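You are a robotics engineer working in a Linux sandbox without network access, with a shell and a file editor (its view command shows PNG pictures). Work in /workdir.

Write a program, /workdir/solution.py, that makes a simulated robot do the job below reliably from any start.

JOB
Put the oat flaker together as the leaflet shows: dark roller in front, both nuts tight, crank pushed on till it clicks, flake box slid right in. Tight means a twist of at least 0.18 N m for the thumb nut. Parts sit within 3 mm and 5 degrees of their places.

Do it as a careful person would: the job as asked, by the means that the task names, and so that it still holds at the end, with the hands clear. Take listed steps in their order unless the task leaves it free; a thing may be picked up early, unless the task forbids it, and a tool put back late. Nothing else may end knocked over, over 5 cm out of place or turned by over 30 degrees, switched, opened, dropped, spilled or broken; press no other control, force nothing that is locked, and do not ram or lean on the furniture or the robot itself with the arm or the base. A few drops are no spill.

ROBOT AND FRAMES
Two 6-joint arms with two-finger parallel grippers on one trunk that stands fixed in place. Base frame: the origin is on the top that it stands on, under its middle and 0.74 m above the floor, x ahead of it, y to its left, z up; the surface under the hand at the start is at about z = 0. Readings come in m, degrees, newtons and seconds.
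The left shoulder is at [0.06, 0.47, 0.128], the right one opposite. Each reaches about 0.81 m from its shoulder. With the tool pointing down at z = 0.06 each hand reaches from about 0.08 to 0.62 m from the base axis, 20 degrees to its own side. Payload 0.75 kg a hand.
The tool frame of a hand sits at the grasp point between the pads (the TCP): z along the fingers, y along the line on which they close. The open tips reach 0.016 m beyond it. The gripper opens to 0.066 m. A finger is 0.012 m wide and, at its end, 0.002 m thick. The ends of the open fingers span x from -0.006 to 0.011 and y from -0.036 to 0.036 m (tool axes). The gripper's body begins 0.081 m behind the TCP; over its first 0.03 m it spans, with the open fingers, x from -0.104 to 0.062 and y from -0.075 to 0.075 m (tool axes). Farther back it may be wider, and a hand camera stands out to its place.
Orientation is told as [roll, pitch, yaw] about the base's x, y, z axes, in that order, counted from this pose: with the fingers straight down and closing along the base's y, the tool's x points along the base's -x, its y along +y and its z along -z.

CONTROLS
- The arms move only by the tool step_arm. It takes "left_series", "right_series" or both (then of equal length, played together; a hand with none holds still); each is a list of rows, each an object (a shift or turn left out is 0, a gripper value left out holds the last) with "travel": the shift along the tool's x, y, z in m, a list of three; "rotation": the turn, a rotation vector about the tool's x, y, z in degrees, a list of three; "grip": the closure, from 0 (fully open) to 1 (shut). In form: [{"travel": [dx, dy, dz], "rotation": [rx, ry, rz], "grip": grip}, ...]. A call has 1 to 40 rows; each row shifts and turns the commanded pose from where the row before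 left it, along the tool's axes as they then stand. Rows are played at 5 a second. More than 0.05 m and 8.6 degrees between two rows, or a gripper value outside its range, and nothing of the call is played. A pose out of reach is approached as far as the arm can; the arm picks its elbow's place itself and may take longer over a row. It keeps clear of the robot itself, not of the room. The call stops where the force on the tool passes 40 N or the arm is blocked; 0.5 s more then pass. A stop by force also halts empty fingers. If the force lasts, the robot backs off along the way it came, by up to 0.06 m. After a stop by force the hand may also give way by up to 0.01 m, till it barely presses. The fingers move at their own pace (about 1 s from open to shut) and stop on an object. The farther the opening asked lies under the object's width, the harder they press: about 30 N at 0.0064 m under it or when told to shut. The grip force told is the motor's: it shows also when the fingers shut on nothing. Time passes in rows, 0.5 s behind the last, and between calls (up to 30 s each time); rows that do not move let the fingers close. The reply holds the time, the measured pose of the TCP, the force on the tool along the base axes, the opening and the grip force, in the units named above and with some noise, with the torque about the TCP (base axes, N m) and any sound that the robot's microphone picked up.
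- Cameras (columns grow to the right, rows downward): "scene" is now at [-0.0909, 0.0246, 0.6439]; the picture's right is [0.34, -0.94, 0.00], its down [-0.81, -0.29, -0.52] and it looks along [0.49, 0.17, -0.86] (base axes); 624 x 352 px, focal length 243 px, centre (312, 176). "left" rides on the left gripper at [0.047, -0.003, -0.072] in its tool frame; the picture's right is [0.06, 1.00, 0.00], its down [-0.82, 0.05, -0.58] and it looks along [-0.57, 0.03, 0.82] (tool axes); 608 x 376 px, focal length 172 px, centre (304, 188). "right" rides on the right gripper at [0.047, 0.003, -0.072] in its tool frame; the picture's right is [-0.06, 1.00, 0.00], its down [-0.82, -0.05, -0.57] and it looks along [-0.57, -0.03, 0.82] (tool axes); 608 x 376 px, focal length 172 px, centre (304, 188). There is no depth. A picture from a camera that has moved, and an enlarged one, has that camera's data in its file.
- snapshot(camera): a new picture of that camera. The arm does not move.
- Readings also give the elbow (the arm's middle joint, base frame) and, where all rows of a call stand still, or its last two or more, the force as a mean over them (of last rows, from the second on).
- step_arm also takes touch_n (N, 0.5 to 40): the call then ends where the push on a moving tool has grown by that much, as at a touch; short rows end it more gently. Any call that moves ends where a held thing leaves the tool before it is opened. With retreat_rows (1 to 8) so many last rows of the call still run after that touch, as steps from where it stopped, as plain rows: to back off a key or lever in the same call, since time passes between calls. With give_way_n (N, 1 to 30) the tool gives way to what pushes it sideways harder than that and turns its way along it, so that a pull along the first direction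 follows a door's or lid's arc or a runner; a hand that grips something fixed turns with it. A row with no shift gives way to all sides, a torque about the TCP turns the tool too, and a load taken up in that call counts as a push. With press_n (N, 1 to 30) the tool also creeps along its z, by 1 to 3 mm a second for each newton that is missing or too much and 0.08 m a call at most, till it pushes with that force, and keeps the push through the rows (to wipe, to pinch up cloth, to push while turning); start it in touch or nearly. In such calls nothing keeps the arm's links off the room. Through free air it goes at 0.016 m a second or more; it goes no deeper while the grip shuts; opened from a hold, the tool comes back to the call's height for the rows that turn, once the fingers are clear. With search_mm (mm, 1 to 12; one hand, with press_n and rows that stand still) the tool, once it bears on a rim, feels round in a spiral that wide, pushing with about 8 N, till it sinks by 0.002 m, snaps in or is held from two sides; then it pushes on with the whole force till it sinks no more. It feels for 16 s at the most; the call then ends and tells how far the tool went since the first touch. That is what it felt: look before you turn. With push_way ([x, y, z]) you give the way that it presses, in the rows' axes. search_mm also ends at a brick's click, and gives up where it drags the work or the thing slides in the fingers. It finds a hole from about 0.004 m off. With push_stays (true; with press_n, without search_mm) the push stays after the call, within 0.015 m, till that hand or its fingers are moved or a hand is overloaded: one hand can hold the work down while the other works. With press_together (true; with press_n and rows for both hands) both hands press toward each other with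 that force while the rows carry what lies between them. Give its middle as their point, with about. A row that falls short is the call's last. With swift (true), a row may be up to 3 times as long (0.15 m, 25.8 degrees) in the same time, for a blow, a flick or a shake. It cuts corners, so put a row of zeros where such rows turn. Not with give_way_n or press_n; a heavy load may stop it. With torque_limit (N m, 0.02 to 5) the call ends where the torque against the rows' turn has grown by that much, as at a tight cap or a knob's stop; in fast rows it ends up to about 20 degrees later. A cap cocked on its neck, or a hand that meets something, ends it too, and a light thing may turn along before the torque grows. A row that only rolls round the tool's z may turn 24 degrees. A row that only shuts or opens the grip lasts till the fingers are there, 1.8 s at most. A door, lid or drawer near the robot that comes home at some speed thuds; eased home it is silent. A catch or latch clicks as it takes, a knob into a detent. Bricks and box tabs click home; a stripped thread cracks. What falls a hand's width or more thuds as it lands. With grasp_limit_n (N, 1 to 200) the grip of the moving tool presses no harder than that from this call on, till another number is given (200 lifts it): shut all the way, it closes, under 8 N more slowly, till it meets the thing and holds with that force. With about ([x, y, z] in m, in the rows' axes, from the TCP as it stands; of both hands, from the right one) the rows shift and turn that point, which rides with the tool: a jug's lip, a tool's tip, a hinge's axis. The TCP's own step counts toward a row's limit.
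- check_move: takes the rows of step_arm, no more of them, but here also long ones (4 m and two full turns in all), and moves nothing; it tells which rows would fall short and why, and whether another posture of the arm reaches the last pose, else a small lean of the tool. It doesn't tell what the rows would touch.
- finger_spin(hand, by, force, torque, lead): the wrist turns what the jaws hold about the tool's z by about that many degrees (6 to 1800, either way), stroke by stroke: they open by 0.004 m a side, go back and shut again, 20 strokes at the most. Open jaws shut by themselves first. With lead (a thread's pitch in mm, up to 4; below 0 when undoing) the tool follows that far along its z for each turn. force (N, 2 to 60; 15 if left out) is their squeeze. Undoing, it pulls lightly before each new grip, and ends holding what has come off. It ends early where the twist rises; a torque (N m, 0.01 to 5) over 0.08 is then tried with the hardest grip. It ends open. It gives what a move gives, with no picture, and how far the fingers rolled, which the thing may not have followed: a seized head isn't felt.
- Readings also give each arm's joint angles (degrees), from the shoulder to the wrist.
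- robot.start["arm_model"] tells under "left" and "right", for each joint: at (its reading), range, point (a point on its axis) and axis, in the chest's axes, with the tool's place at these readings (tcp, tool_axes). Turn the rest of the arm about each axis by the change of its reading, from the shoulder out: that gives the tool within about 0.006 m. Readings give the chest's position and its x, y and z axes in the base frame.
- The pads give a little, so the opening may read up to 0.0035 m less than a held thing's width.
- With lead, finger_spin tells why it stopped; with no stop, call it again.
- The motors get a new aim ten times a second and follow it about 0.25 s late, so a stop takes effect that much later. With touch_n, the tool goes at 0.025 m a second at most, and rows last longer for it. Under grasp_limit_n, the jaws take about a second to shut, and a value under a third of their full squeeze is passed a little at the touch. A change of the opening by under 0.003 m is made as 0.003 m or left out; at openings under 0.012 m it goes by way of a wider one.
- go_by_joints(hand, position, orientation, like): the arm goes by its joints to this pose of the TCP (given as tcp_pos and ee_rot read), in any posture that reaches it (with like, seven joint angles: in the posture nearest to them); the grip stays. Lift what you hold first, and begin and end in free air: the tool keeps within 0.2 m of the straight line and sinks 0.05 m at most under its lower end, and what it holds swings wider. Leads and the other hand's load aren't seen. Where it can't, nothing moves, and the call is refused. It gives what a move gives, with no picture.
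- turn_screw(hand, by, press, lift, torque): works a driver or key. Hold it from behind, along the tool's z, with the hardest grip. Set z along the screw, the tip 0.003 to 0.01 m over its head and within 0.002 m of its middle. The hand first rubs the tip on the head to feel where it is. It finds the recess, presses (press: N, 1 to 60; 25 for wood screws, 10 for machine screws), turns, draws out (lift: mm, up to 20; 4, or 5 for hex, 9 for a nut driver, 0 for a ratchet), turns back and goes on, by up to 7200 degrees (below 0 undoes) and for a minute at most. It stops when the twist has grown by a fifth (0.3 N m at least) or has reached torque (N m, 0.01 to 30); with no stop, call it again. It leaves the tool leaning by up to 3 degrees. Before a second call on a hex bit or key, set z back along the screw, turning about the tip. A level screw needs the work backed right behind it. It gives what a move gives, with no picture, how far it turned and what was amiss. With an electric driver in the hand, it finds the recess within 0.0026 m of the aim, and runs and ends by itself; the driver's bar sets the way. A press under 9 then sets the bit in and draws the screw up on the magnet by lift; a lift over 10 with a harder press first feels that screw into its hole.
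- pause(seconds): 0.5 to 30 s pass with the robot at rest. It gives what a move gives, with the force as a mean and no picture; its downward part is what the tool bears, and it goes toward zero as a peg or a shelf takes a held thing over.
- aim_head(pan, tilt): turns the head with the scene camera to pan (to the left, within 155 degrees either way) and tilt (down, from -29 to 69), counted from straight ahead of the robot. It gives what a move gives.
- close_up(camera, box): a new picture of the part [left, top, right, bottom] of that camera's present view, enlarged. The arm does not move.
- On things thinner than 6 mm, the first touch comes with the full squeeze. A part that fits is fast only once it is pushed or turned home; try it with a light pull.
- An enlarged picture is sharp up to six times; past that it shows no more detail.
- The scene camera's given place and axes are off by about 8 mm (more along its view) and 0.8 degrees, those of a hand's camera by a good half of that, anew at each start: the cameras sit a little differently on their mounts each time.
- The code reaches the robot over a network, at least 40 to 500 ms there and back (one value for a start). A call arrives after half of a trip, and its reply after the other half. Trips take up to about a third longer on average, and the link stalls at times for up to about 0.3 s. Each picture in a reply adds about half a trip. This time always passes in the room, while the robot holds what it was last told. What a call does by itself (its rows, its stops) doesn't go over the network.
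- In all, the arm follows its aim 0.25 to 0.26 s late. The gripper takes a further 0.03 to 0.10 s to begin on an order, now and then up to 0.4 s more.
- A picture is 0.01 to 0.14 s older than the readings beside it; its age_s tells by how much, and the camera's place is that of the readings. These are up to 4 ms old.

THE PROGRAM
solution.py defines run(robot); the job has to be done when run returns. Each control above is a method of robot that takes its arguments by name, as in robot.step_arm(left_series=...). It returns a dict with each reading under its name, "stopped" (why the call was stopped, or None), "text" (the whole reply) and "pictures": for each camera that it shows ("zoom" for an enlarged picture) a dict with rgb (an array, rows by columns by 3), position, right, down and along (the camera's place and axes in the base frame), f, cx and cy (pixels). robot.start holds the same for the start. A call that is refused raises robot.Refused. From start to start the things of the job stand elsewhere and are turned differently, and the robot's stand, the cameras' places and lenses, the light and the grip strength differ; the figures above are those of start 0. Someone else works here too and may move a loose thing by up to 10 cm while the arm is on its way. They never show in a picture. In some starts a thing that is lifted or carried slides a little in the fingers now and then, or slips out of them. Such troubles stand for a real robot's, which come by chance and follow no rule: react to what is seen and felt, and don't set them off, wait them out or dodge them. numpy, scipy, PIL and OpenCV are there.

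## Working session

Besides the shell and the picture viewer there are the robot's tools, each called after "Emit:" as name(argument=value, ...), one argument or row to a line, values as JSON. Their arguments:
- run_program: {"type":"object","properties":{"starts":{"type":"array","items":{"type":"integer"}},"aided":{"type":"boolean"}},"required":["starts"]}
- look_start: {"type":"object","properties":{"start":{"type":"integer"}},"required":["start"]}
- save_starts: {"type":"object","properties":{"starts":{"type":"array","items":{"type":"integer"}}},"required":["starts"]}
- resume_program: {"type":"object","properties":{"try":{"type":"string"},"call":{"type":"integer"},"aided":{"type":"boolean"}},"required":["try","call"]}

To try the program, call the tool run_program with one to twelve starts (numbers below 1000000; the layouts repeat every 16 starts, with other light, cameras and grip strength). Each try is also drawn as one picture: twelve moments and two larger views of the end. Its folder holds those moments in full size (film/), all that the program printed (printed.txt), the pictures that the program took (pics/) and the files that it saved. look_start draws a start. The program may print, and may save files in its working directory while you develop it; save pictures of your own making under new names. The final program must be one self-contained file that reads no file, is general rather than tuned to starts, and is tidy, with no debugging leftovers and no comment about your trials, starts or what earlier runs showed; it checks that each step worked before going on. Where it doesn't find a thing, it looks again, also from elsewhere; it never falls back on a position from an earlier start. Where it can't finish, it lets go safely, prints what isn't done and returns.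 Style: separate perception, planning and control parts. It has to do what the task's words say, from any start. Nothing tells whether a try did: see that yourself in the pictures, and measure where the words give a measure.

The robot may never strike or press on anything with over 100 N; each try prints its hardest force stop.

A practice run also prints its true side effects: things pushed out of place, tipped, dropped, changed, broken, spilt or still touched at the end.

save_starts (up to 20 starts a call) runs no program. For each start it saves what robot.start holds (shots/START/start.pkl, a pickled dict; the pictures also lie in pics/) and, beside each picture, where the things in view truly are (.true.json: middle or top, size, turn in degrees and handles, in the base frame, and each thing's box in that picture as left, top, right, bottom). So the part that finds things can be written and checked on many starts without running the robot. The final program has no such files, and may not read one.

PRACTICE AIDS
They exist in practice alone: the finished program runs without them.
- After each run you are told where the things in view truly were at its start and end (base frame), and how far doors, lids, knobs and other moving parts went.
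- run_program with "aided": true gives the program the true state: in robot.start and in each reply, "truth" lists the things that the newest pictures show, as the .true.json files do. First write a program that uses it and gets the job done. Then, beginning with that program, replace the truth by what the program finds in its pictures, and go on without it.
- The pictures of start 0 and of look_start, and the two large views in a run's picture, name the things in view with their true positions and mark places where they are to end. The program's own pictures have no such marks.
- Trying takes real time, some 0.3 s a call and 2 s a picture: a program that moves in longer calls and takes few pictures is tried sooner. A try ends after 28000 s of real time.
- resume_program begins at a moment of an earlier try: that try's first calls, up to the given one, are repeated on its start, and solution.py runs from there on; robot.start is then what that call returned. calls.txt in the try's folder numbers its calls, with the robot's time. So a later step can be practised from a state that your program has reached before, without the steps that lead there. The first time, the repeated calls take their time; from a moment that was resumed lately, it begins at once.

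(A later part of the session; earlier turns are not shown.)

```bash
cd /workdir && cat src/80_bench.py src/90_job.py
```

```text
# ======================================================================================
# Control: keeping track of what is where
# ======================================================================================

class Watch:
    """The cameras, and what they have told of the things and of the arms. A viewer is an arm, or None for the head."""

    def __init__(self, robot):
        self.robot = robot
        self.arms = [Arm(robot, side) for side in HANDS]
        self.things = make_things()
        self.body = self.things["body"]
        self.head_fix, self.wide = np.eye(4), None

    def obstacles(self, *without):
        held = [arm.held for arm in self.arms]
        return [(STAND, np.eye(4))] + [(thing.shape, thing.pose) for thing in self.things.values()
                                       if thing.pose is not None and thing not in without and thing not in held]

    def screens(self, viewer, *without):
        """Everything that may hide something else from the viewer."""
        screens = [(shape, T, 5 * MM if shape is STAND else 0.5 * MM) for shape, T in self.obstacles(*without)]
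        for arm in self.arms:
            screens.append((make_hand(round(arm.opening), arm is not viewer), arm.tool(), 1.5 * MM))
            if arm.held and arm.held not in without:
                screens.append((arm.held.shape, arm.tool() @ arm.hold, 2 * MM))
        return screens

    def picture(self, viewer, box=None):
        if viewer is not None:
            return viewer.picture(box)
        if box is None:
            picture = self.wide = Picture(self.robot.snapshot(camera="scene")["pictures"]["scene"])
        else:
            picture = Picture(self.robot.close_up(camera="scene", box=box)["pictures"]["zoom"], tint=self.wide.tint)
        picture.camera = self.head_fix @ picture.camera
        return picture

    def closer(self, viewer, wide, point, radius):
        """An enlarged picture of a ball round the point in the viewer's wide picture."""
        size = np.array([wide.width, wide.height])
        half = size * np.clip(radius / wide.pixel_size(point) / wide.height, 1 / 12, 1 / 2)
        middle = np.clip(wide.project(point), half, size - half)
        return self.picture(viewer, [int(edge) for edge in np.r_[middle - half, middle + half]])

    # ---------------------------------------------------------------- finding things

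    def find_body(self):
        """Find the body, and correct the head camera's pose by it."""
        wide, screens = self.picture(None), self.screens(None)
        seed = broadest_patch(wide, "wood", 0.07, 0.12, screens)
        picture = self.closer(None, wide, seed, 0.19)
        doubt = spread(25, 4) * [1, 1, 0.5, 0.25, 0.25, 1]
        fit = fit_standing(picture, BODY, seed, pose(seed * [1, 1, 0]), doubt, screens)
        if fit.support < 0.75:
            raise Trouble("the body is not to be seen")
        picture = self.closer(None, wide, apply(fit.pose, BODY.middle), 0.13)
        fit = fit_shape([picture], BODY, fit.pose, spread(5, 1), screens, (3, 2, 1.5, 1, 1))
        fix = levelling(wide.camera, fit.pose)
        self.head_fix, self.body.pose, self.body.seated = fix @ self.head_fix, fix @ fit.pose, True
        say("body", where(self.body.pose), "%.2f" % fit.support)  # dev

    def find_leaflet(self, wide):
        leaflet, screens = self.things["leaflet"], self.screens(None)
        seed = broadest_patch(wide, "white", leaflet.mark[2], 0.25, screens)
        fit = fit_standing(wide, LEAFLET, seed, pose(seed - leaflet.mark), spread(20, 5) * FLAT, screens)
        say("leaflet", where(fit.pose), "%.2f" % fit.support)  # dev
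        if fit.support > 0.4:
            leaflet.pose = fit.pose

    def search(self, thing, viewer, wide):
        """Look for a loose thing in the viewer's wide picture; gives whether it was found."""
        screens, results = self.screens(viewer, thing), [(0, None)]
        for seed in seeds(wide, thing, screens):
            picture = self.closer(viewer, wide, seed, 0.75 * thing.reach())
            for rest in thing.rests:
                results.append(recognise(picture, thing, rest, seed, screens))
                if results[-1][0] > thing.convincing + 0.3:
                    break
            if max(score for score, _ in results) > thing.convincing + 0.1:
                break
        score, T = max(results, key=lambda result: result[0])
        say("search", thing.name, np.round([r[0] for r in results[1:]], 2), None if T is None else where(T))  # dev
        thing.pose = T if score > thing.convincing else None
        return thing.pose is not None

    def loose(self):
        """The things that should be lying on the table."""
        held = [arm.held for arm in self.arms]
        return [thing for thing in self.things.values() if not (thing.seated or thing.fixture or thing in held)]

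    def refresh(self):
        """Look with the head for whatever is no longer where it was."""
        wide, gone = self.picture(None), []
        for thing in self.loose():
            if thing.pose is not None and not still_there(wide, thing, self.screens(None, thing)):
                say("gone", thing.name)  # dev
                gone.append((thing, thing.pose))
                thing.pose = None
        for thing, before in gone:
            if not self.search(thing, None, wide):
                thing.pose = before

    # ---------------------------------------------------------------- measuring

    def sight(self, arm):
        """Take a picture with the hand's camera and set the arm's gauge by the body and the hopper on it."""
        picture, hopper = arm.picture(), self.things["hopper"]
        for anchor, play in [(self.body, spread(0.05, 0.02))] + [(hopper, spread(0.5, 0.2))] * hopper.seated:
            shape, T, screens = anchor.shape, anchor.pose, self.screens(arm, anchor)
            doubt = arm.gauge.doubt(arm.q, T[:3, 3])
            fit = track(picture, shape, T, doubt, screens)
            if fit.support < 0.8 and fit.count > 100 and np.trace(doubt[3:, 3:]) > DEG ** 2:
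                fit = catch(picture, shape, T, screens)
            good = fit.support > 0.75 and fit.count > 40
            say("  sight", anchor.name, fmt(carry(T[:3, 3], arm.tool()[:3, 3]) @ gap(fit.pose, T)), "%.2f %d" % (fit.support, fit.count), "" if good else "BAD", level=1)  # dev
            if good:
                arm.gauge.learn(arm.q, T[:3, 3], gap(fit.pose, T), fit.covariance() + np.diag(play ** 2))
                picture.camera = arm.tool() @ arm.mount
            keep(picture, [(shape, T)], screens, again=True)  # dev
        return picture

    def oversee(self, arm):
        """Set the arm's gauge by where the head camera sees the thing that it holds."""
        shape, T, screens = arm.held.shape, arm.tool() @ arm.hold, self.screens(None, arm.held)
        picture = self.closer(None, self.wide, apply(T, shape.middle), shape.radius)
        fit = track(picture, shape, T, arm.gauge.doubt(arm.q, T[:3, 3]), screens)
        say("  oversee", fmt(gap(T, fit.pose)), "%.2f %d" % (fit.support, fit.count))  # dev
        keep(picture, [(shape, fit.pose), (BODY, self.body.pose)], screens + [(shape, fit.pose, 0)])  # dev
        if fit.support > 0.7 and fit.count > 100:
            arm.gauge.learn(arm.q, T[:3, 3], gap(T, fit.pose), fit.covariance())

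    def spot(self, arm, thing):
        """Set a lying thing's pose by the hand's picture of it."""
        picture, screens, place = arm.picture(), self.screens(arm, thing), thing.pose[:3, 3]
        doubt = arm.gauge.doubt(arm.q, place) + np.diag((thing.doubt / 2) ** 2)
        fit = track(picture, thing.shape, thing.pose, doubt, screens)
        score = merit(picture, thing.shape, fit, screens)
        say("  spot", thing.name, fmt(gap(thing.pose, fit.pose)), "%.2f %.2f %d" % (score, fit.support, fit.count), level=1)  # dev
        keep(picture, [(thing.shape, fit.pose)], screens)  # dev
        if score < thing.convincing:
            thing.lose(place)
            raise Trouble(f"the {thing.name} is no longer where it was")
        before = arm.tool()
        arm.gauge.learn(arm.q, place, gap(fit.pose, thing.pose), fit.covariance() + np.diag(thing.doubt ** 2))
        thing.pose = arm.tool() @ inv(before) @ fit.pose

    def check_hold(self, arm, picture):
        """Set where the held thing sits in the fingers."""
        thing, tool = arm.held, arm.tool()
        screens, guess = self.screens(arm, thing), tool @ arm.hold
        rate = carry(tool[:3, 3], guess[:3, 3]) @ turned(tool)
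        doubt = rate @ np.diag((spread(2, 2.5) * [1, 0.4, 1, 0.6, 1, 0.6]) ** 2) @ rate.T
        fit = track(picture, thing.shape, guess, doubt, screens)
        say("  hold", thing.name, fmt(np.linalg.solve(rate, gap(guess, fit.pose))), "%.2f %d w %.1f" % (fit.support, fit.count, arm.opening), level=1)  # dev
        keep(picture, [(thing.shape, fit.pose)], screens, again=True)  # dev
        if fit.support < 0.5:
            raise Trouble(f"the {thing.name} is not where it was in the fingers")
        arm.hold = inv(tool) @ fit.pose


# ======================================================================================
# Control: moving the arms and the things about
# ======================================================================================

class Bench(Watch):

    def router(self, arm, opening=0, without=()):
        others = [hand_at(other.tool(), other.opening) for other in self.arms if other is not arm]
        return Router(arm.gauge, max(arm.opening, opening), arm.load(), self.obstacles(*without) + others)

    def travel(self, arm, goal, opening=None, without=()):
        """Take the arm through the air to the posture goal."""
        if arm.follow(self.router(arm, opening or 0, without).way(arm.q, goal)[1:], opening=opening):
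            raise Trouble(f"the {arm.side} arm was stopped on its way")

    def park(self, arm):
        if norm(arm.q - arm.parking) > 8 * DEG:
            self.travel(arm, arm.parking)

    def take_over(self, arm):
        """Make room for this arm, and let its gauge learn it from a few views of the body if it has not yet."""
        for other in self.arms:
            if other is not arm:
                self.park(other)
        if not arm.calibrated:
            for view in ((0, 35, 200), (-60, 10, 150), (60, 10, 150)):
                if self.face(arm, apply(self.body.pose, [0, 0, 0.11]), *view):
                    self.sight(arm)
            arm.calibrated = True

    def face(self, arm, point, yaw, lean, distance):
        """Point the hand at the point, leaning more where it has to; gives whether it could."""
        away, router = arm.linkage.shoulder - point, self.router(arm, FULL_OPENING)
        for more in range(0, 50, 5):
            frame = pose(point) @ spin(Z, np.arctan2(away[1], away[0]) / DEG) @ spin(Y, lean + more)
            q = arm.gauge.joints(frame @ spin(Z, yaw) @ spin(X, 180) @ shift(z=-distance))
            if q is not None and arm.linkage.slack(q) > 3 and router.room(q) > 0.035:
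                self.travel(arm, q, FULL_OPENING)
                return True
        return False

    def nearest_arm(self, point):
        return min(self.arms, key=lambda arm: norm(point - arm.linkage.shoulder))

    def locate(self, thing):
        """Find a thing with the head, or else with the hands, first near where it was last and behind the body."""
        for arm in self.arms:
            self.park(arm)
        if self.search(thing, None, self.picture(None)):
            return
        hidden = [apply(self.body.pose, [0.17, y, 0]) for y in (0.07, -0.07)]
        grid = [np.array([x, y, 0]) for x in (0.14, 0.36, 0.55) for y in (0.14, -0.14, 0.38, -0.38)]
        for point in thing.clues + hidden + grid:
            arm = self.nearest_arm(point)
            self.take_over(arm)
            if self.face(arm, point, 0, 0, 230):
                wide = self.sight(arm)
                for other in self.loose():
                    if other.pose is None:
                        self.search(other, arm, wide)
                if thing.pose is not None:
                    return
        raise Trouble(f"the {thing.name} is nowhere to be seen")

    def pick(self, thing, plan):
        """Take the thing as planned and lift it."""
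        arm, grasp = plan.arm, plan.grasp

        def target():
            return thing.pose @ plan.twin @ grasp.tool

        self.travel(arm, arm.posture(backed(target(), 55)), grasp.wide)
        self.spot(arm, thing)
        arm.glide(backed(target(), 55), backed(target(), 30))
        self.spot(arm, thing)
        tolerance = np.array([1.2 * MM, 1.2 * MM, 1.8 * MM, 2 * DEG, 2 * DEG, 1.2 * DEG])
        for patience in (1, 1.3, 1.8, 2.5):
            arm.glide(backed(target(), 30), target())
            self.spot(arm, thing)
            error = arm.error(target(), apply(target(), np.array([PAD_X, 0, 10]) * MM))
            say("  at grasp", fmt(error), level=1)  # dev
            if np.all(np.abs(error) < tolerance * patience):
                break
        hold = inv(arm.tool()) @ thing.pose
        arm.grip(0)
        say("  closed %.1f of %.1f" % (arm.opening, grasp.width))  # dev
        if not -5 < arm.opening - grasp.width < 3:
            arm.grip(grasp.wide)
            raise Trouble(f"the fingers missed the {thing.name}")
        planned = inv(plan.twin @ grasp.tool)
        arm.held, arm.hold = thing, nudge(planned, gap(planned, hold) * [1, 0, 1, 0, 1, 0])
        arm.straight(pose(0.045 * Z) @ arm.tool())
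        self.check_hold(arm, arm.picture())

    def put_down(self, arm, spot, opening):
        """Set the held thing down at the pose spot."""
        thing = arm.held
        self.travel(arm, arm.posture(pose(0.035 * Z) @ spot @ inv(arm.hold)))
        self.check_hold(arm, self.sight(arm))
        arm.glide(*(pose(height * Z) @ spot @ inv(arm.hold) for height in (0.035, -0.003)), free=False)
        say("  put down", fmt(gap(spot, arm.tool() @ arm.hold)), arm.wrench)  # dev
        thing.pose = nudge(spot, gap(spot, arm.tool() @ arm.hold) * [1, 1, 0, 0, 0, 1])
        arm.release(opening)
        arm.straight(backed(arm.tool(), 55))
        self.spot(arm, thing)

    def fetch(self, thing, fitting):
        """Get the thing into the hand that is to put it in."""
        self.refresh()
        if thing.pose is None:
            self.locate(thing)
        for _ in range(3):
            plan = Planner(self.arms, thing, fitting, self.body.pose, self.obstacles(thing)).plan()
            say("PLAN", thing.name, plan.arm.side, "%.1f" % plan.cost, "direct" if plan.spot is None else where(plan.spot))  # dev
            self.take_over(plan.arm)
            self.pick(thing, plan)
            if plan.spot is None:
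                return plan
            self.put_down(plan.arm, plan.spot @ inv(plan.twin), plan.grasp.wide)
        raise Trouble(f"the {thing.name} cannot be brought into the right hand")


# ======================================================================================
# Control: the steps of the leaflet
# ======================================================================================

class Job(Bench):

    def begin(self):
        """Take the arms out of the head's view and find all that it can see."""
        for arm in self.arms:
            arm.follow([arm.parking])
        self.robot.aim_head(pan=0, tilt=58)
        self.find_body()
        wide = self.picture(None)
        self.find_leaflet(wide)
        for thing in self.things.values():
            if thing.shape is REST or not thing.fixture:
                self.search(thing, None, wide)

    def measure(self, arm, goal):
        """The twist from the pose goal to the pose that the held thing is seen to have."""
        self.check_hold(arm, self.sight(arm))
        if arm.held.shape is HOPPER:
            self.oversee(arm)
        return gap(goal, arm.tool() @ arm.hold)

    def enter(self, plan, fitting, depth):
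        """Line the held part up with its seat and start it in by depth mm."""
        arm, entry = plan.arm, fitting.entry

        def off(mm):
            return fitting.off(self.body.pose, plan.seat, entry + mm)

        def tool(mm, aside=0 * Z):
            return pose(aside) @ off(mm) @ inv(arm.hold)

        way = self.body.pose[:3, :3] @ fitting.way
        self.travel(arm, arm.posture(tool(24)))
        self.measure(arm, off(24))
        for attempt, aside in enumerate(probing(way, 10)):
            for _ in range(3):
                arm.glide(tool(22, aside), tool(5, aside))
                error = self.measure(arm, pose(aside) @ off(5))
                say("  hover", fmt(error))  # dev
                if norm(np.cross(error[:3], way)) < fitting.play * MM and norm(error[3:]) < 1.5 * DEG:
                    break
            arm.glide(tool(14, aside), tool(-depth, aside), free=False)
            error = self.measure(arm, off(0))
            say("  peck", attempt, fmt(error), arm.wrench)  # dev
            if error[:3] @ way < -0.45 * depth * MM:
                return
        raise Trouble(f"the {arm.held.name} does not go in")

    def lower_in(self, thing, fitting):
        plan = self.fetch(thing, fitting)
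        arm, body = plan.arm, self.body.pose

        def off(mm):
            return fitting.off(body, plan.seat, mm)

        self.enter(plan, fitting, 9 if thing.shape is HOPPER else 22)
        for _ in range(3):
            arm.glide(off(fitting.release + 14) @ inv(arm.hold), off(fitting.release - 2) @ inv(arm.hold), free=False)
            error = self.measure(arm, off(fitting.release))
            say("  down", fmt(error), arm.wrench)  # dev
            if np.all(np.abs(error[:3]) < np.array([2, 1.3, 4]) * MM):
                break
        arm.release(plan.grasp.loose)
        thing.pose, thing.seated = off(0), True
        arm.straight(backed(arm.tool(), max(35, fitting.entry - fitting.release + 10)))
        picture = self.sight(arm)
        fit = track(picture, thing.shape, thing.pose, np.diag(spread(2, 2) ** 2), self.screens(arm, thing))
        keep(picture, [(thing.shape, fit.pose)], self.screens(arm, thing), again=True)  # dev
        say("seated", thing.name, fmt(gap(thing.pose, fit.pose)), "%.2f %d" % (fit.support, fit.count))  # dev

    def recover(self):
        """Get the hands empty and clear of things after a mishap."""
        for arm in self.arms:
            if arm.held:
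                raise Trouble("held")
            if self.router(arm).room(arm.q) < 0.02:
                arm.straight(backed(arm.tool(), 50))

    def insist(self, step):
        for left in range(4, -1, -1):
            try:
                return step()
            except Trouble as trouble:
                say("TROUBLE", trouble)  # dev
                if not left:
                    raise
                self.recover()

    def steps(self):
        def part(name, make):
            return lambda: self.lower_in(self.things[name], make())

        def walls():
            taken = [(inv(self.body.pose) @ t.pose)[1, 3] for t in self.things.values() if t.seated and t.shape is KEEPER]
            return [y for y in (WALL_Y, -WALL_Y) if all(y * other < 0 for other in taken)]

        return [self.begin, part("dark roller", lambda: roller_fitting(-SLOT_X, 8, (0,))),
                part("pale roller", lambda: roller_fitting(SLOT_X, 19, (0, 180))),
                part("first keeper", lambda: keeper_fitting(walls())),
                part("second keeper", lambda: keeper_fitting(walls())),
                part("hopper", hopper_fitting)]
```

```bash
cd /workdir && cat src/50_kinematics.py src/55_paths.py src/60_grasps.py
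```

```text
# ======================================================================================
# Planning: the arm's kinematics
# ======================================================================================

DOWN = np.diag([-1.0, 1.0, -1.0])


def tool_pose(reading, side):
    axes = Rotation.from_euler("xyz", reading[side + "_ee_rot"], degrees=True).as_matrix() @ DOWN
    return pose(reading[side + "_tcp_pos"], axes)


def pointing_down(place, yaw):
    return pose(place, turn(Z * yaw * DEG) @ DOWN)


class Linkage:
    """Waist, shoulder, elbow and a three-axis wrist, as the robot's arm model describes them."""

    def __init__(self, start, side):
        model = start["arm_model"][side]
        points = np.array(model["point"])
        self.shoulder = points[1] + np.round(start["chest position"], 3)
        self.sense = np.sign(model["axis"][0][2])
        self.upper, self.fore = norm(points[3] - points[1]), norm(points[5] - points[3])
        self.hand = norm(np.array(model["tcp"]) - points[5])
        out = turn(Z * self.sense * model["at"][0] * DEG) @ X
        self.crook = np.arctan2((points[3] - points[1]) @ out, points[3, 2] - points[1, 2]) - model["at"][1] * DEG
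        self.limits = np.delete(model["range"], 2, axis=0) * DEG

    def frames(self, q):
        """The frames after each joint, then the tool's."""
        axes = (Z * self.sense, Y, Y, Z * self.sense, Y, Z * self.sense)
        upper = self.upper * np.array([np.sin(self.crook), 0, np.cos(self.crook)])
        links = (self.shoulder, 0 * Z, upper, self.fore * Z, 0 * Z, 0 * Z)
        frames, T = [], np.eye(4)
        for link, rotation in zip(links, turn(np.array(axes) * np.asarray(q)[:, None])):
            T = T @ pose(link, rotation)
            frames.append(T)
        return frames + [T @ pose(self.hand * Z)]

    def forward(self, q):
        return self.frames(q)[-1]

    def jacobian(self, q):
        frames = self.frames(q)
        axes = [T[:3, :3] @ axis for T, axis in zip(frames, (Z * self.sense, Y, Y, Z * self.sense, Y, Z * self.sense))]
        return np.array([np.r_[np.cross(a, frames[-1][:3, 3] - T[:3, 3]), a] for a, T in zip(axes, frames)]).T

    def inverse(self, T):
        """Joint angles with the elbow up, or None out of reach."""
        wrist = T[:3, 3] - self.hand * T[:3, 2] - self.shoulder
        bend = (wrist @ wrist - self.upper ** 2 - self.fore ** 2) / (2 * self.upper * self.fore)
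        if abs(bend) > 1:
            return None
        bend, waist = np.arccos(bend), np.arctan2(wrist[1], wrist[0])
        lean = np.arctan2(np.hypot(*wrist[:2]), wrist[2]) - np.arctan2(
            self.fore * np.sin(bend), self.upper + self.fore * np.cos(bend))
        rest = (turn(Z * waist) @ turn(Y * (lean + bend))).T @ T[:3, :3]
        roll, spin_ = np.arctan2(rest[1, 2], rest[0, 2]), np.arctan2(rest[2, 1], -rest[2, 0])
        return np.array([waist * self.sense, lean - self.crook, bend + self.crook, roll * self.sense,
                         np.arccos(np.clip(rest[2, 2], -1, 1)), spin_ * self.sense])

    def slack(self, q):
        """By how many degrees the posture keeps off the joints' ends, a straight elbow and a straight wrist."""
        ends = np.minimum(q - self.limits[:, 0], self.limits[:, 1] - q)
        return min(ends.min(), (q[2] - self.crook - 12 * DEG) / 2, q[4] - 20 * DEG) / DEG


class Gauge:
    """Where a hand truly is at given joint angles, as learnt from its camera by a Kalman filter.

    The state holds offsets of the joints, of the tool and of the arm's foot, and a remainder that only holds near
    the present posture."""

    LOCAL = spread(1.0, 0.25)

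    def __init__(self, linkage):
        self.linkage = linkage
        sizes = np.r_[np.full(6, 2 * DEG), spread(1, 0.4), np.array([10, 10, 4]) * MM, DEG, self.LOCAL]
        self.covariance = np.diag(sizes ** 2)
        self._set(np.zeros(len(sizes)))

    def _set(self, state):
        self.state = state
        self.offsets, tool, foot, self.local = np.split(state, [6, 12, 16])
        self.tool_offset, self.foot = nudge(np.eye(4), tool), pose(foot[:3], turn(Z * foot[3]))

    def tool(self, q):
        return nudge(self.foot @ self.linkage.forward(q + self.offsets) @ self.tool_offset, self.local)

    def joints(self, T):
        q = self.linkage.inverse(inv(self.foot) @ nudge(T, -self.local) @ inv(self.tool_offset))
        return None if q is None else q - self.offsets

    def _rate(self, q):
        T = self.tool(q)
        foot = carry(np.zeros(3), T[:3, 3])[:, [0, 1, 2, 5]]
        return np.c_[self.linkage.jacobian(q + self.offsets), turned(T), foot, np.eye(6)]

    def doubt(self, q, point):
        """The covariance of the hand's pose, as a twist about the point."""
        rate = carry(self.tool(q)[:3, 3], point) @ self._rate(q)
        return rate @ self.covariance @ rate.T

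    def learn(self, q, point, twist, covariance):
        """Take in that the hand was seen to be off by the twist about the point."""
        rate = carry(self.tool(q)[:3, 3], point) @ self._rate(q)
        noise = covariance + np.diag(spread(0.15, 0.04) ** 2)
        gain = self.covariance @ rate.T @ np.linalg.inv(rate @ self.covariance @ rate.T + noise)
        self.covariance = (np.eye(len(gain)) - gain @ rate) @ self.covariance
        self._set(self.state + gain @ twist)

    def forget(self, travel):
        """The remainder fades as the joints move by travel."""
        kept = 0.985 * np.exp(-norm(travel) / (60 * DEG))
        scale = np.r_[np.ones(16), np.full(6, kept)]
        self.covariance = self.covariance * np.outer(scale, scale)
        self.covariance[16:, 16:] += np.diag(self.LOCAL ** 2) * (1 - kept ** 2)
        self._set(self.state * scale)


# ======================================================================================
# Planning: room for the hand, and ways through the air
# ======================================================================================

FAR = 0.05


def separation(first, first_pose, second, second_pose):
    """The distance between two shapes, up to FAR; below 0 where they overlap."""
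    relative = inv(first_pose) @ second_pose
    least = FAR
    for solid, other, T in ((first, second, relative), (second, first, inv(relative))):
        points = apply(T, other.skin)
        near = np.all((points > solid.corners.min(0) - least) & (points < solid.corners.max(0) + least), axis=1)
        if near.any():
            least = min(least, solid.distance(points[near]).min())
    return least


def room(movers, obstacles):
    """The least distance between any of the movers and any of the obstacles; both are (shape, pose) pairs."""
    least = FAR
    for (first, a), (second, b) in itertools.product(movers, obstacles):
        if norm(apply(a, first.middle) - apply(b, second.middle)) < first.radius + second.radius + least:
            least = min(least, separation(first, a, second, b))
    return least


def lowest(movers):
    return min(apply(T, shape.corners)[:, 2].min() for shape, T in movers)


def hand_at(tool, opening):
    return make_hand(2 * round(opening / 2)), tool


def arm_room(gauge, q, obstacles):
    """The least distance from the forearm and the wrist to the obstacles and the table."""
    frames = gauge.linkage.frames(q + gauge.offsets)
    points = apply(gauge.foot, np.linspace(frames[2][:3, 3], frames[4][:3, 3], 9))
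    distances = [shape.distance(apply(inv(T), points)).min() for shape, T in obstacles]
    return min(distances + [points[:, 2].min()]) - 0.042


def between(linkage, postures, shift_step, turn_step):
    """Postures along straight lines in joint space, no farther apart than the steps; the first is left out."""
    dense = []
    for start, end in zip(postures, postures[1:]):
        tools = [linkage.forward(start + part * (end - start)) for part in np.linspace(0, 1, 5)]
        moves = [gap(a, b) for a, b in zip(tools, tools[1:])]
        count = 4 * max(max(norm(move[:3]) / shift_step, norm(move[3:]) / turn_step) for move in moves)
        dense += list(np.linspace(start, end, int(count) + 2)[1:])
    return dense


class Router:
    """Finds a way for one arm, with the given opening and load, past the obstacles."""

    MARGIN = 0.018

    def __init__(self, gauge, opening, load, obstacles):
        self.gauge, self.opening, self.load, self.obstacles = gauge, opening, load, obstacles

    def movers(self, q):
        tool = self.gauge.tool(q)
        return [hand_at(tool, self.opening)] + [(shape, tool @ hold) for shape, hold in self.load]

    def room(self, q):
        movers = self.movers(q)
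        return min(room(movers, self.obstacles), lowest(movers), arm_room(self.gauge, q, self.obstacles))

    def raised(self, q, height):
        """The posture lifted till the hand and its load are above height."""
        rise = height - lowest(self.movers(q))
        if rise <= 0:
            return q
        tool = self.gauge.tool(q)
        lifted = self.gauge.joints(pose(Z * rise) @ tool)
        if lifted is not None and self.gauge.linkage.slack(lifted) > 3:
            return lifted
        return q - np.eye(6)[1] * rise / np.hypot(*(tool[:2, 3] - self.gauge.linkage.shoulder[:2]))

    def candidates(self, start, goal):
        yield [start, goal]
        ends = [(self.raised(start, height), self.raised(goal, height)) for height in (0.08, 0.13, 0.2, 0.24, 0.29)]
        for a, b in ends:
            yield [start, a, b, goal]
        chance = np.random.default_rng(0)
        for a, b in ends[::-1] * 8:
            via = a + chance.uniform(0, 1, 6) * (b - a) + chance.normal(0, [8, 8, 10, 0, 0, 0]) * DEG
            if self.gauge.linkage.slack(via) > 2:
                yield [start, a, via, b, goal]

    def way(self, start, goal):
        """Postures from start to goal. Close to either end it is enough not to come nearer to things than there."""
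        ends = [(self.gauge.tool(q)[:3, 3], self.room(q) - 3 * MM) for q in (start, goal)]
        best, best_lack = None, np.inf
        for postures in self.candidates(start, goal):
            lack = 0
            for q in between(self.gauge.linkage, postures, 0.016, 8 * DEG):
                place = self.gauge.tool(q)[:3, 3]
                wanted = min([self.MARGIN] + [had + 0.08 * norm(place - end) for end, had in ends])
                lack = max(lack, wanted - self.room(q))
                if lack >= best_lack:
                    break
            if lack < best_lack:
                best, best_lack = postures, lack
            if best_lack <= 0:
                break
        if best_lack > 0.008:
            raise Trouble("there is no free way for the arm")
        return best


# ======================================================================================
# Planning: which hand takes a part, and how
# ======================================================================================

def leaning_grasps(contact, closing, width, depth, leans, cost=0.0, approach=-Z):
    """Grasps round the contact point, which lies depth beyond the TCP, that lean about the closing axis."""
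    grasps = []
    for axis, lean in itertools.product((closing, -closing), leans):
        axes = np.c_[np.cross(axis, approach), axis, approach]
        tool = pose(np.array(contact) * MM, axes) @ spin(Y, lean) @ shift(-PAD_X, 0, -depth)
        grasps.append(Grasp(tool, width, cost + abs(lean) / 15))
    return grasps


class Grasp:
    """The tool's pose in the part's frame, and the part's width between the fingers."""

    def __init__(self, tool, width, cost):
        self.tool, self.width, self.cost = tool, width, cost
        self.wide = min(width + 22, FULL_OPENING)
        self.loose = min(width + 8, FULL_OPENING)


class Fitting:
    """How a part goes in. Seats are poses in the body's frame; twins are turns that leave the part as it looks.

    The part comes from the direction way, first meets the body entry mm off its seat, where it has play mm to either
    side, and is let go at release mm."""

    def __init__(self, grasps, twins, seats, entry, release, play, way=Z):
        self.grasps, self.twins, self.seats = grasps, twins, seats
        self.entry, self.release, self.play, self.way = entry, release, play, way

    def off(self, body, seat, mm):
        """The part's pose in the room, mm short of the seat."""
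        return body @ pose(self.way * mm * MM) @ seat


def roller_fitting(x, release, ends):
    rolls = [(abs(angle) / 10, spin(Z, end) @ spin(Y, angle)) for angle in (0, -15, 15, -30, 30) for end in ends]
    grasps = leaning_grasps((0, 0, 0), X, 36, 8, range(-20, 21, 5))
    return Fitting(grasps, rolls, [(cost, shift(x, 0, AXLE_Z) @ roll) for cost, roll in rolls[:3 * len(ends)]],
                   WALL_TOP - AXLE_Z + 18, release, 1.2)


def keeper_fitting(walls):
    halves = [(0, np.eye(4)), (0, spin(Z, 180))]
    grasps = leaning_grasps((0, 0, 43), Y, 16, 10, range(-40, 41, 10))
    grasps += leaning_grasps((0, 0, 42), X, 60, 11, range(-60, 61, 15), cost=3)
    seats = [(0, shift(0, y, WALL_TOP - 37) @ half) for y in walls for _, half in halves]
    return Fitting(grasps, halves, seats, 37, 0, 1.2)


def hopper_fitting():
    halves = [(0, np.eye(4)), (0, spin(Z, 180))]
    return Fitting(leaning_grasps((0, 0, 42), Y, 56, 9, range(-30, 31, 10)), halves,
                   [(0, shift(z=BLOCK_TOP) @ half) for _, half in halves], STUD_TOP - BLOCK_TOP, 0, 0.8)


def nut_fitting(x):
    turns = [(0, spin(Z, angle)) for angle in range(0, 360, 15)]
    grasps = leaning_grasps((0, 0, 8), Y, 25, 11, range(-24, 25, 4))[:13]
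    for grasp in grasps:
        grasp.cost *= 12
    return Fitting(grasps, turns, [(0, shift(x, 0, STUD_TOP) @ T) for _, T in turns], 0, 0, 0.8)


def probing(way, count):
    """Offsets across the direction way at which to try a part: none at first, then on a widening spiral."""
    across = np.linalg.svd(way[None])[2][1:]
    return [0.6 * MM * np.sqrt(max(0, i - 1)) * np.array([np.cos(2.4 * i), np.sin(2.4 * i)]) @ across for i in range(count)]


def backed(tool, mm):
    """The tool drawn back from a grasp: as nearly upwards as the fingers allow."""
    closing = tool[:3, 1]
    return pose(unit(Z - closing * closing[2]) * mm * MM) @ tool


class Plan:
    """Take the part, seen as its twin, with this arm and grasp, and bring it to the seat or else to a spot."""

    def __init__(self, cost, arm, grasp, twin, seat=None, spot=None):
        self.cost, self.arm, self.grasp, self.twin, self.seat, self.spot = cost, arm, grasp, twin, seat, spot


class Planner:
    """Weighs the ways of bringing one part to its seat."""

    def __init__(self, arms, thing, fitting, body, obstacles):
        self.arms, self.thing, self.fitting, self.body, self.obstacles = arms, thing, fitting, body, obstacles
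        self.grasps = [grasp for grasp in fitting.grasps
                       if room([hand_at(grasp.tool, grasp.wide)], [(thing.shape, np.eye(4))]) > MM]

    def strain(self, arm, tools):
        """A cost for working near the limits of the arm."""
        postures = [arm.gauge.joints(tool) for tool in tools]
        if any(q is None for q in postures):
            return np.inf
        slack = min(arm.linkage.slack(q) for q in postures)
        return np.inf if slack < 0.5 else max(0, 7 - slack) / 2

    def crowding(self, arm, tools, opening):
        """A cost for working close to other things."""
        hands = [hand_at(tool, opening) for tool in tools]
        least = min(room(hands, self.obstacles), arm_room(arm.gauge, arm.gauge.joints(tools[0]), self.obstacles))
        return np.inf if least < -2 * MM or lowest(hands) < -MM else max(0, 12 - least / MM) / 3

    def cheapest(self, arm, options, opening):
        """(cost, key) of the best of the options, which are (cost, key, the tool's poses)."""
        options = sorted(((cost + self.strain(arm, tools), index, key, tools)
                          for index, (cost, key, tools) in enumerate(options)), key=lambda option: option[:2])
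        best = (np.inf, None)
        for cost, _, key, tools in options:
            if cost >= best[0]:
                break
            best = min(best, (cost + self.crowding(arm, tools, opening), key), key=lambda option: option[0])
        return best

    def taking(self, arm, grasp, T):
        """(cost, twin) for taking the part from the pose T, or for putting it there."""
        options = []
        for cost, twin in self.fitting.twins:
            tool = T @ twin @ grasp.tool
            if tool[2, 2] < -0.4 and abs(tool[2, 1]) < 0.55:
                options.append((cost, twin, [tool, backed(tool, 25), backed(tool, 55)]))
        return self.cheapest(arm, options, grasp.wide)

    def seating(self, arm, grasp):
        """(cost, seat) for putting the part in."""
        steps = (self.fitting.release, self.fitting.entry, self.fitting.entry + 18)
        options = [(cost, seat, [self.fitting.off(self.body, seat, mm) @ grasp.tool for mm in steps])
                   for cost, seat in self.fitting.seats]
        return self.cheapest(arm, options, grasp.loose)

    def plan(self):
        takings, seatings, plans = [], [], []
        for arm, grasp in itertools.product(self.arms, self.grasps):
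            take, twin = self.taking(arm, grasp, self.thing.pose)
            put, seat = self.seating(arm, grasp)
            takings.append(Plan(grasp.cost / 4 + take, arm, grasp, twin))
            seatings.append(Plan(grasp.cost + put, arm, grasp, twin, seat))
            plans.append(Plan(grasp.cost + take + put, arm, grasp, twin, seat))
        takings, seatings, plans = ([plan for plan in sorted(group, key=lambda plan: plan.cost) if plan.cost < np.inf]
                                    for group in (takings, seatings, plans))
        if not takings or not seatings:
            raise Trouble(f"no hand can {'put in' if takings else 'take'} the {self.thing.name}")
        if not plans or plans[0].cost > seatings[0].cost + 6:
            plans = sorted(plans[:1] + self.relays(takings[:4], seatings[:3]), key=lambda plan: plan.cost)
        if not plans:
            raise Trouble(f"there is no room to pass the {self.thing.name} on")
        return plans[0]

    def spots(self, arms):
        """Poses for the part on free parts of the table, those first that the arms reach best."""
        places = np.array([(x, y, 0) for x in np.arange(0.08, 0.55, 0.025) for y in np.arange(-0.4, 0.41, 0.025)])
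        far = np.max([np.abs(np.linalg.norm(places - arm.linkage.shoulder, axis=1) - 0.38) for arm in arms], axis=0)
        rest = self.thing.rests[0] @ pose(-self.thing.shape.middle * [1, 1, 0])
        for place in places[np.argsort(far)]:
            for yaw in np.arange(0, self.thing.period, 30):
                T = pose(place) @ spin(Z, yaw) @ lying(self.thing.shape, rest)
                if room([(self.thing.shape, T)], self.obstacles) > 0.02:
                    yield T

    def relays(self, takings, seatings):
        """Plans that set the part down where the hand that is to put it in can take it well."""
        found, best = [], np.inf
        for tried, T in enumerate(self.spots([takings[0].arm, seatings[0].arm])):
            onward = min(plan.cost + self.taking(plan.arm, plan.grasp, T)[0] for plan in seatings)
            for plan in takings:
                if onward + plan.cost + 4 < best:
                    cost, twin = self.taking(plan.arm, plan.grasp, T)
                    cost += onward + plan.cost + 4
                    if cost < best:
                        best, found = cost, [Plan(cost, plan.arm, plan.grasp, plan.twin, spot=T @ twin)]
            if best < seatings[0].cost + takings[0].cost + 4.5 + tried / 15 or tried > 400:
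                break
        return found
```

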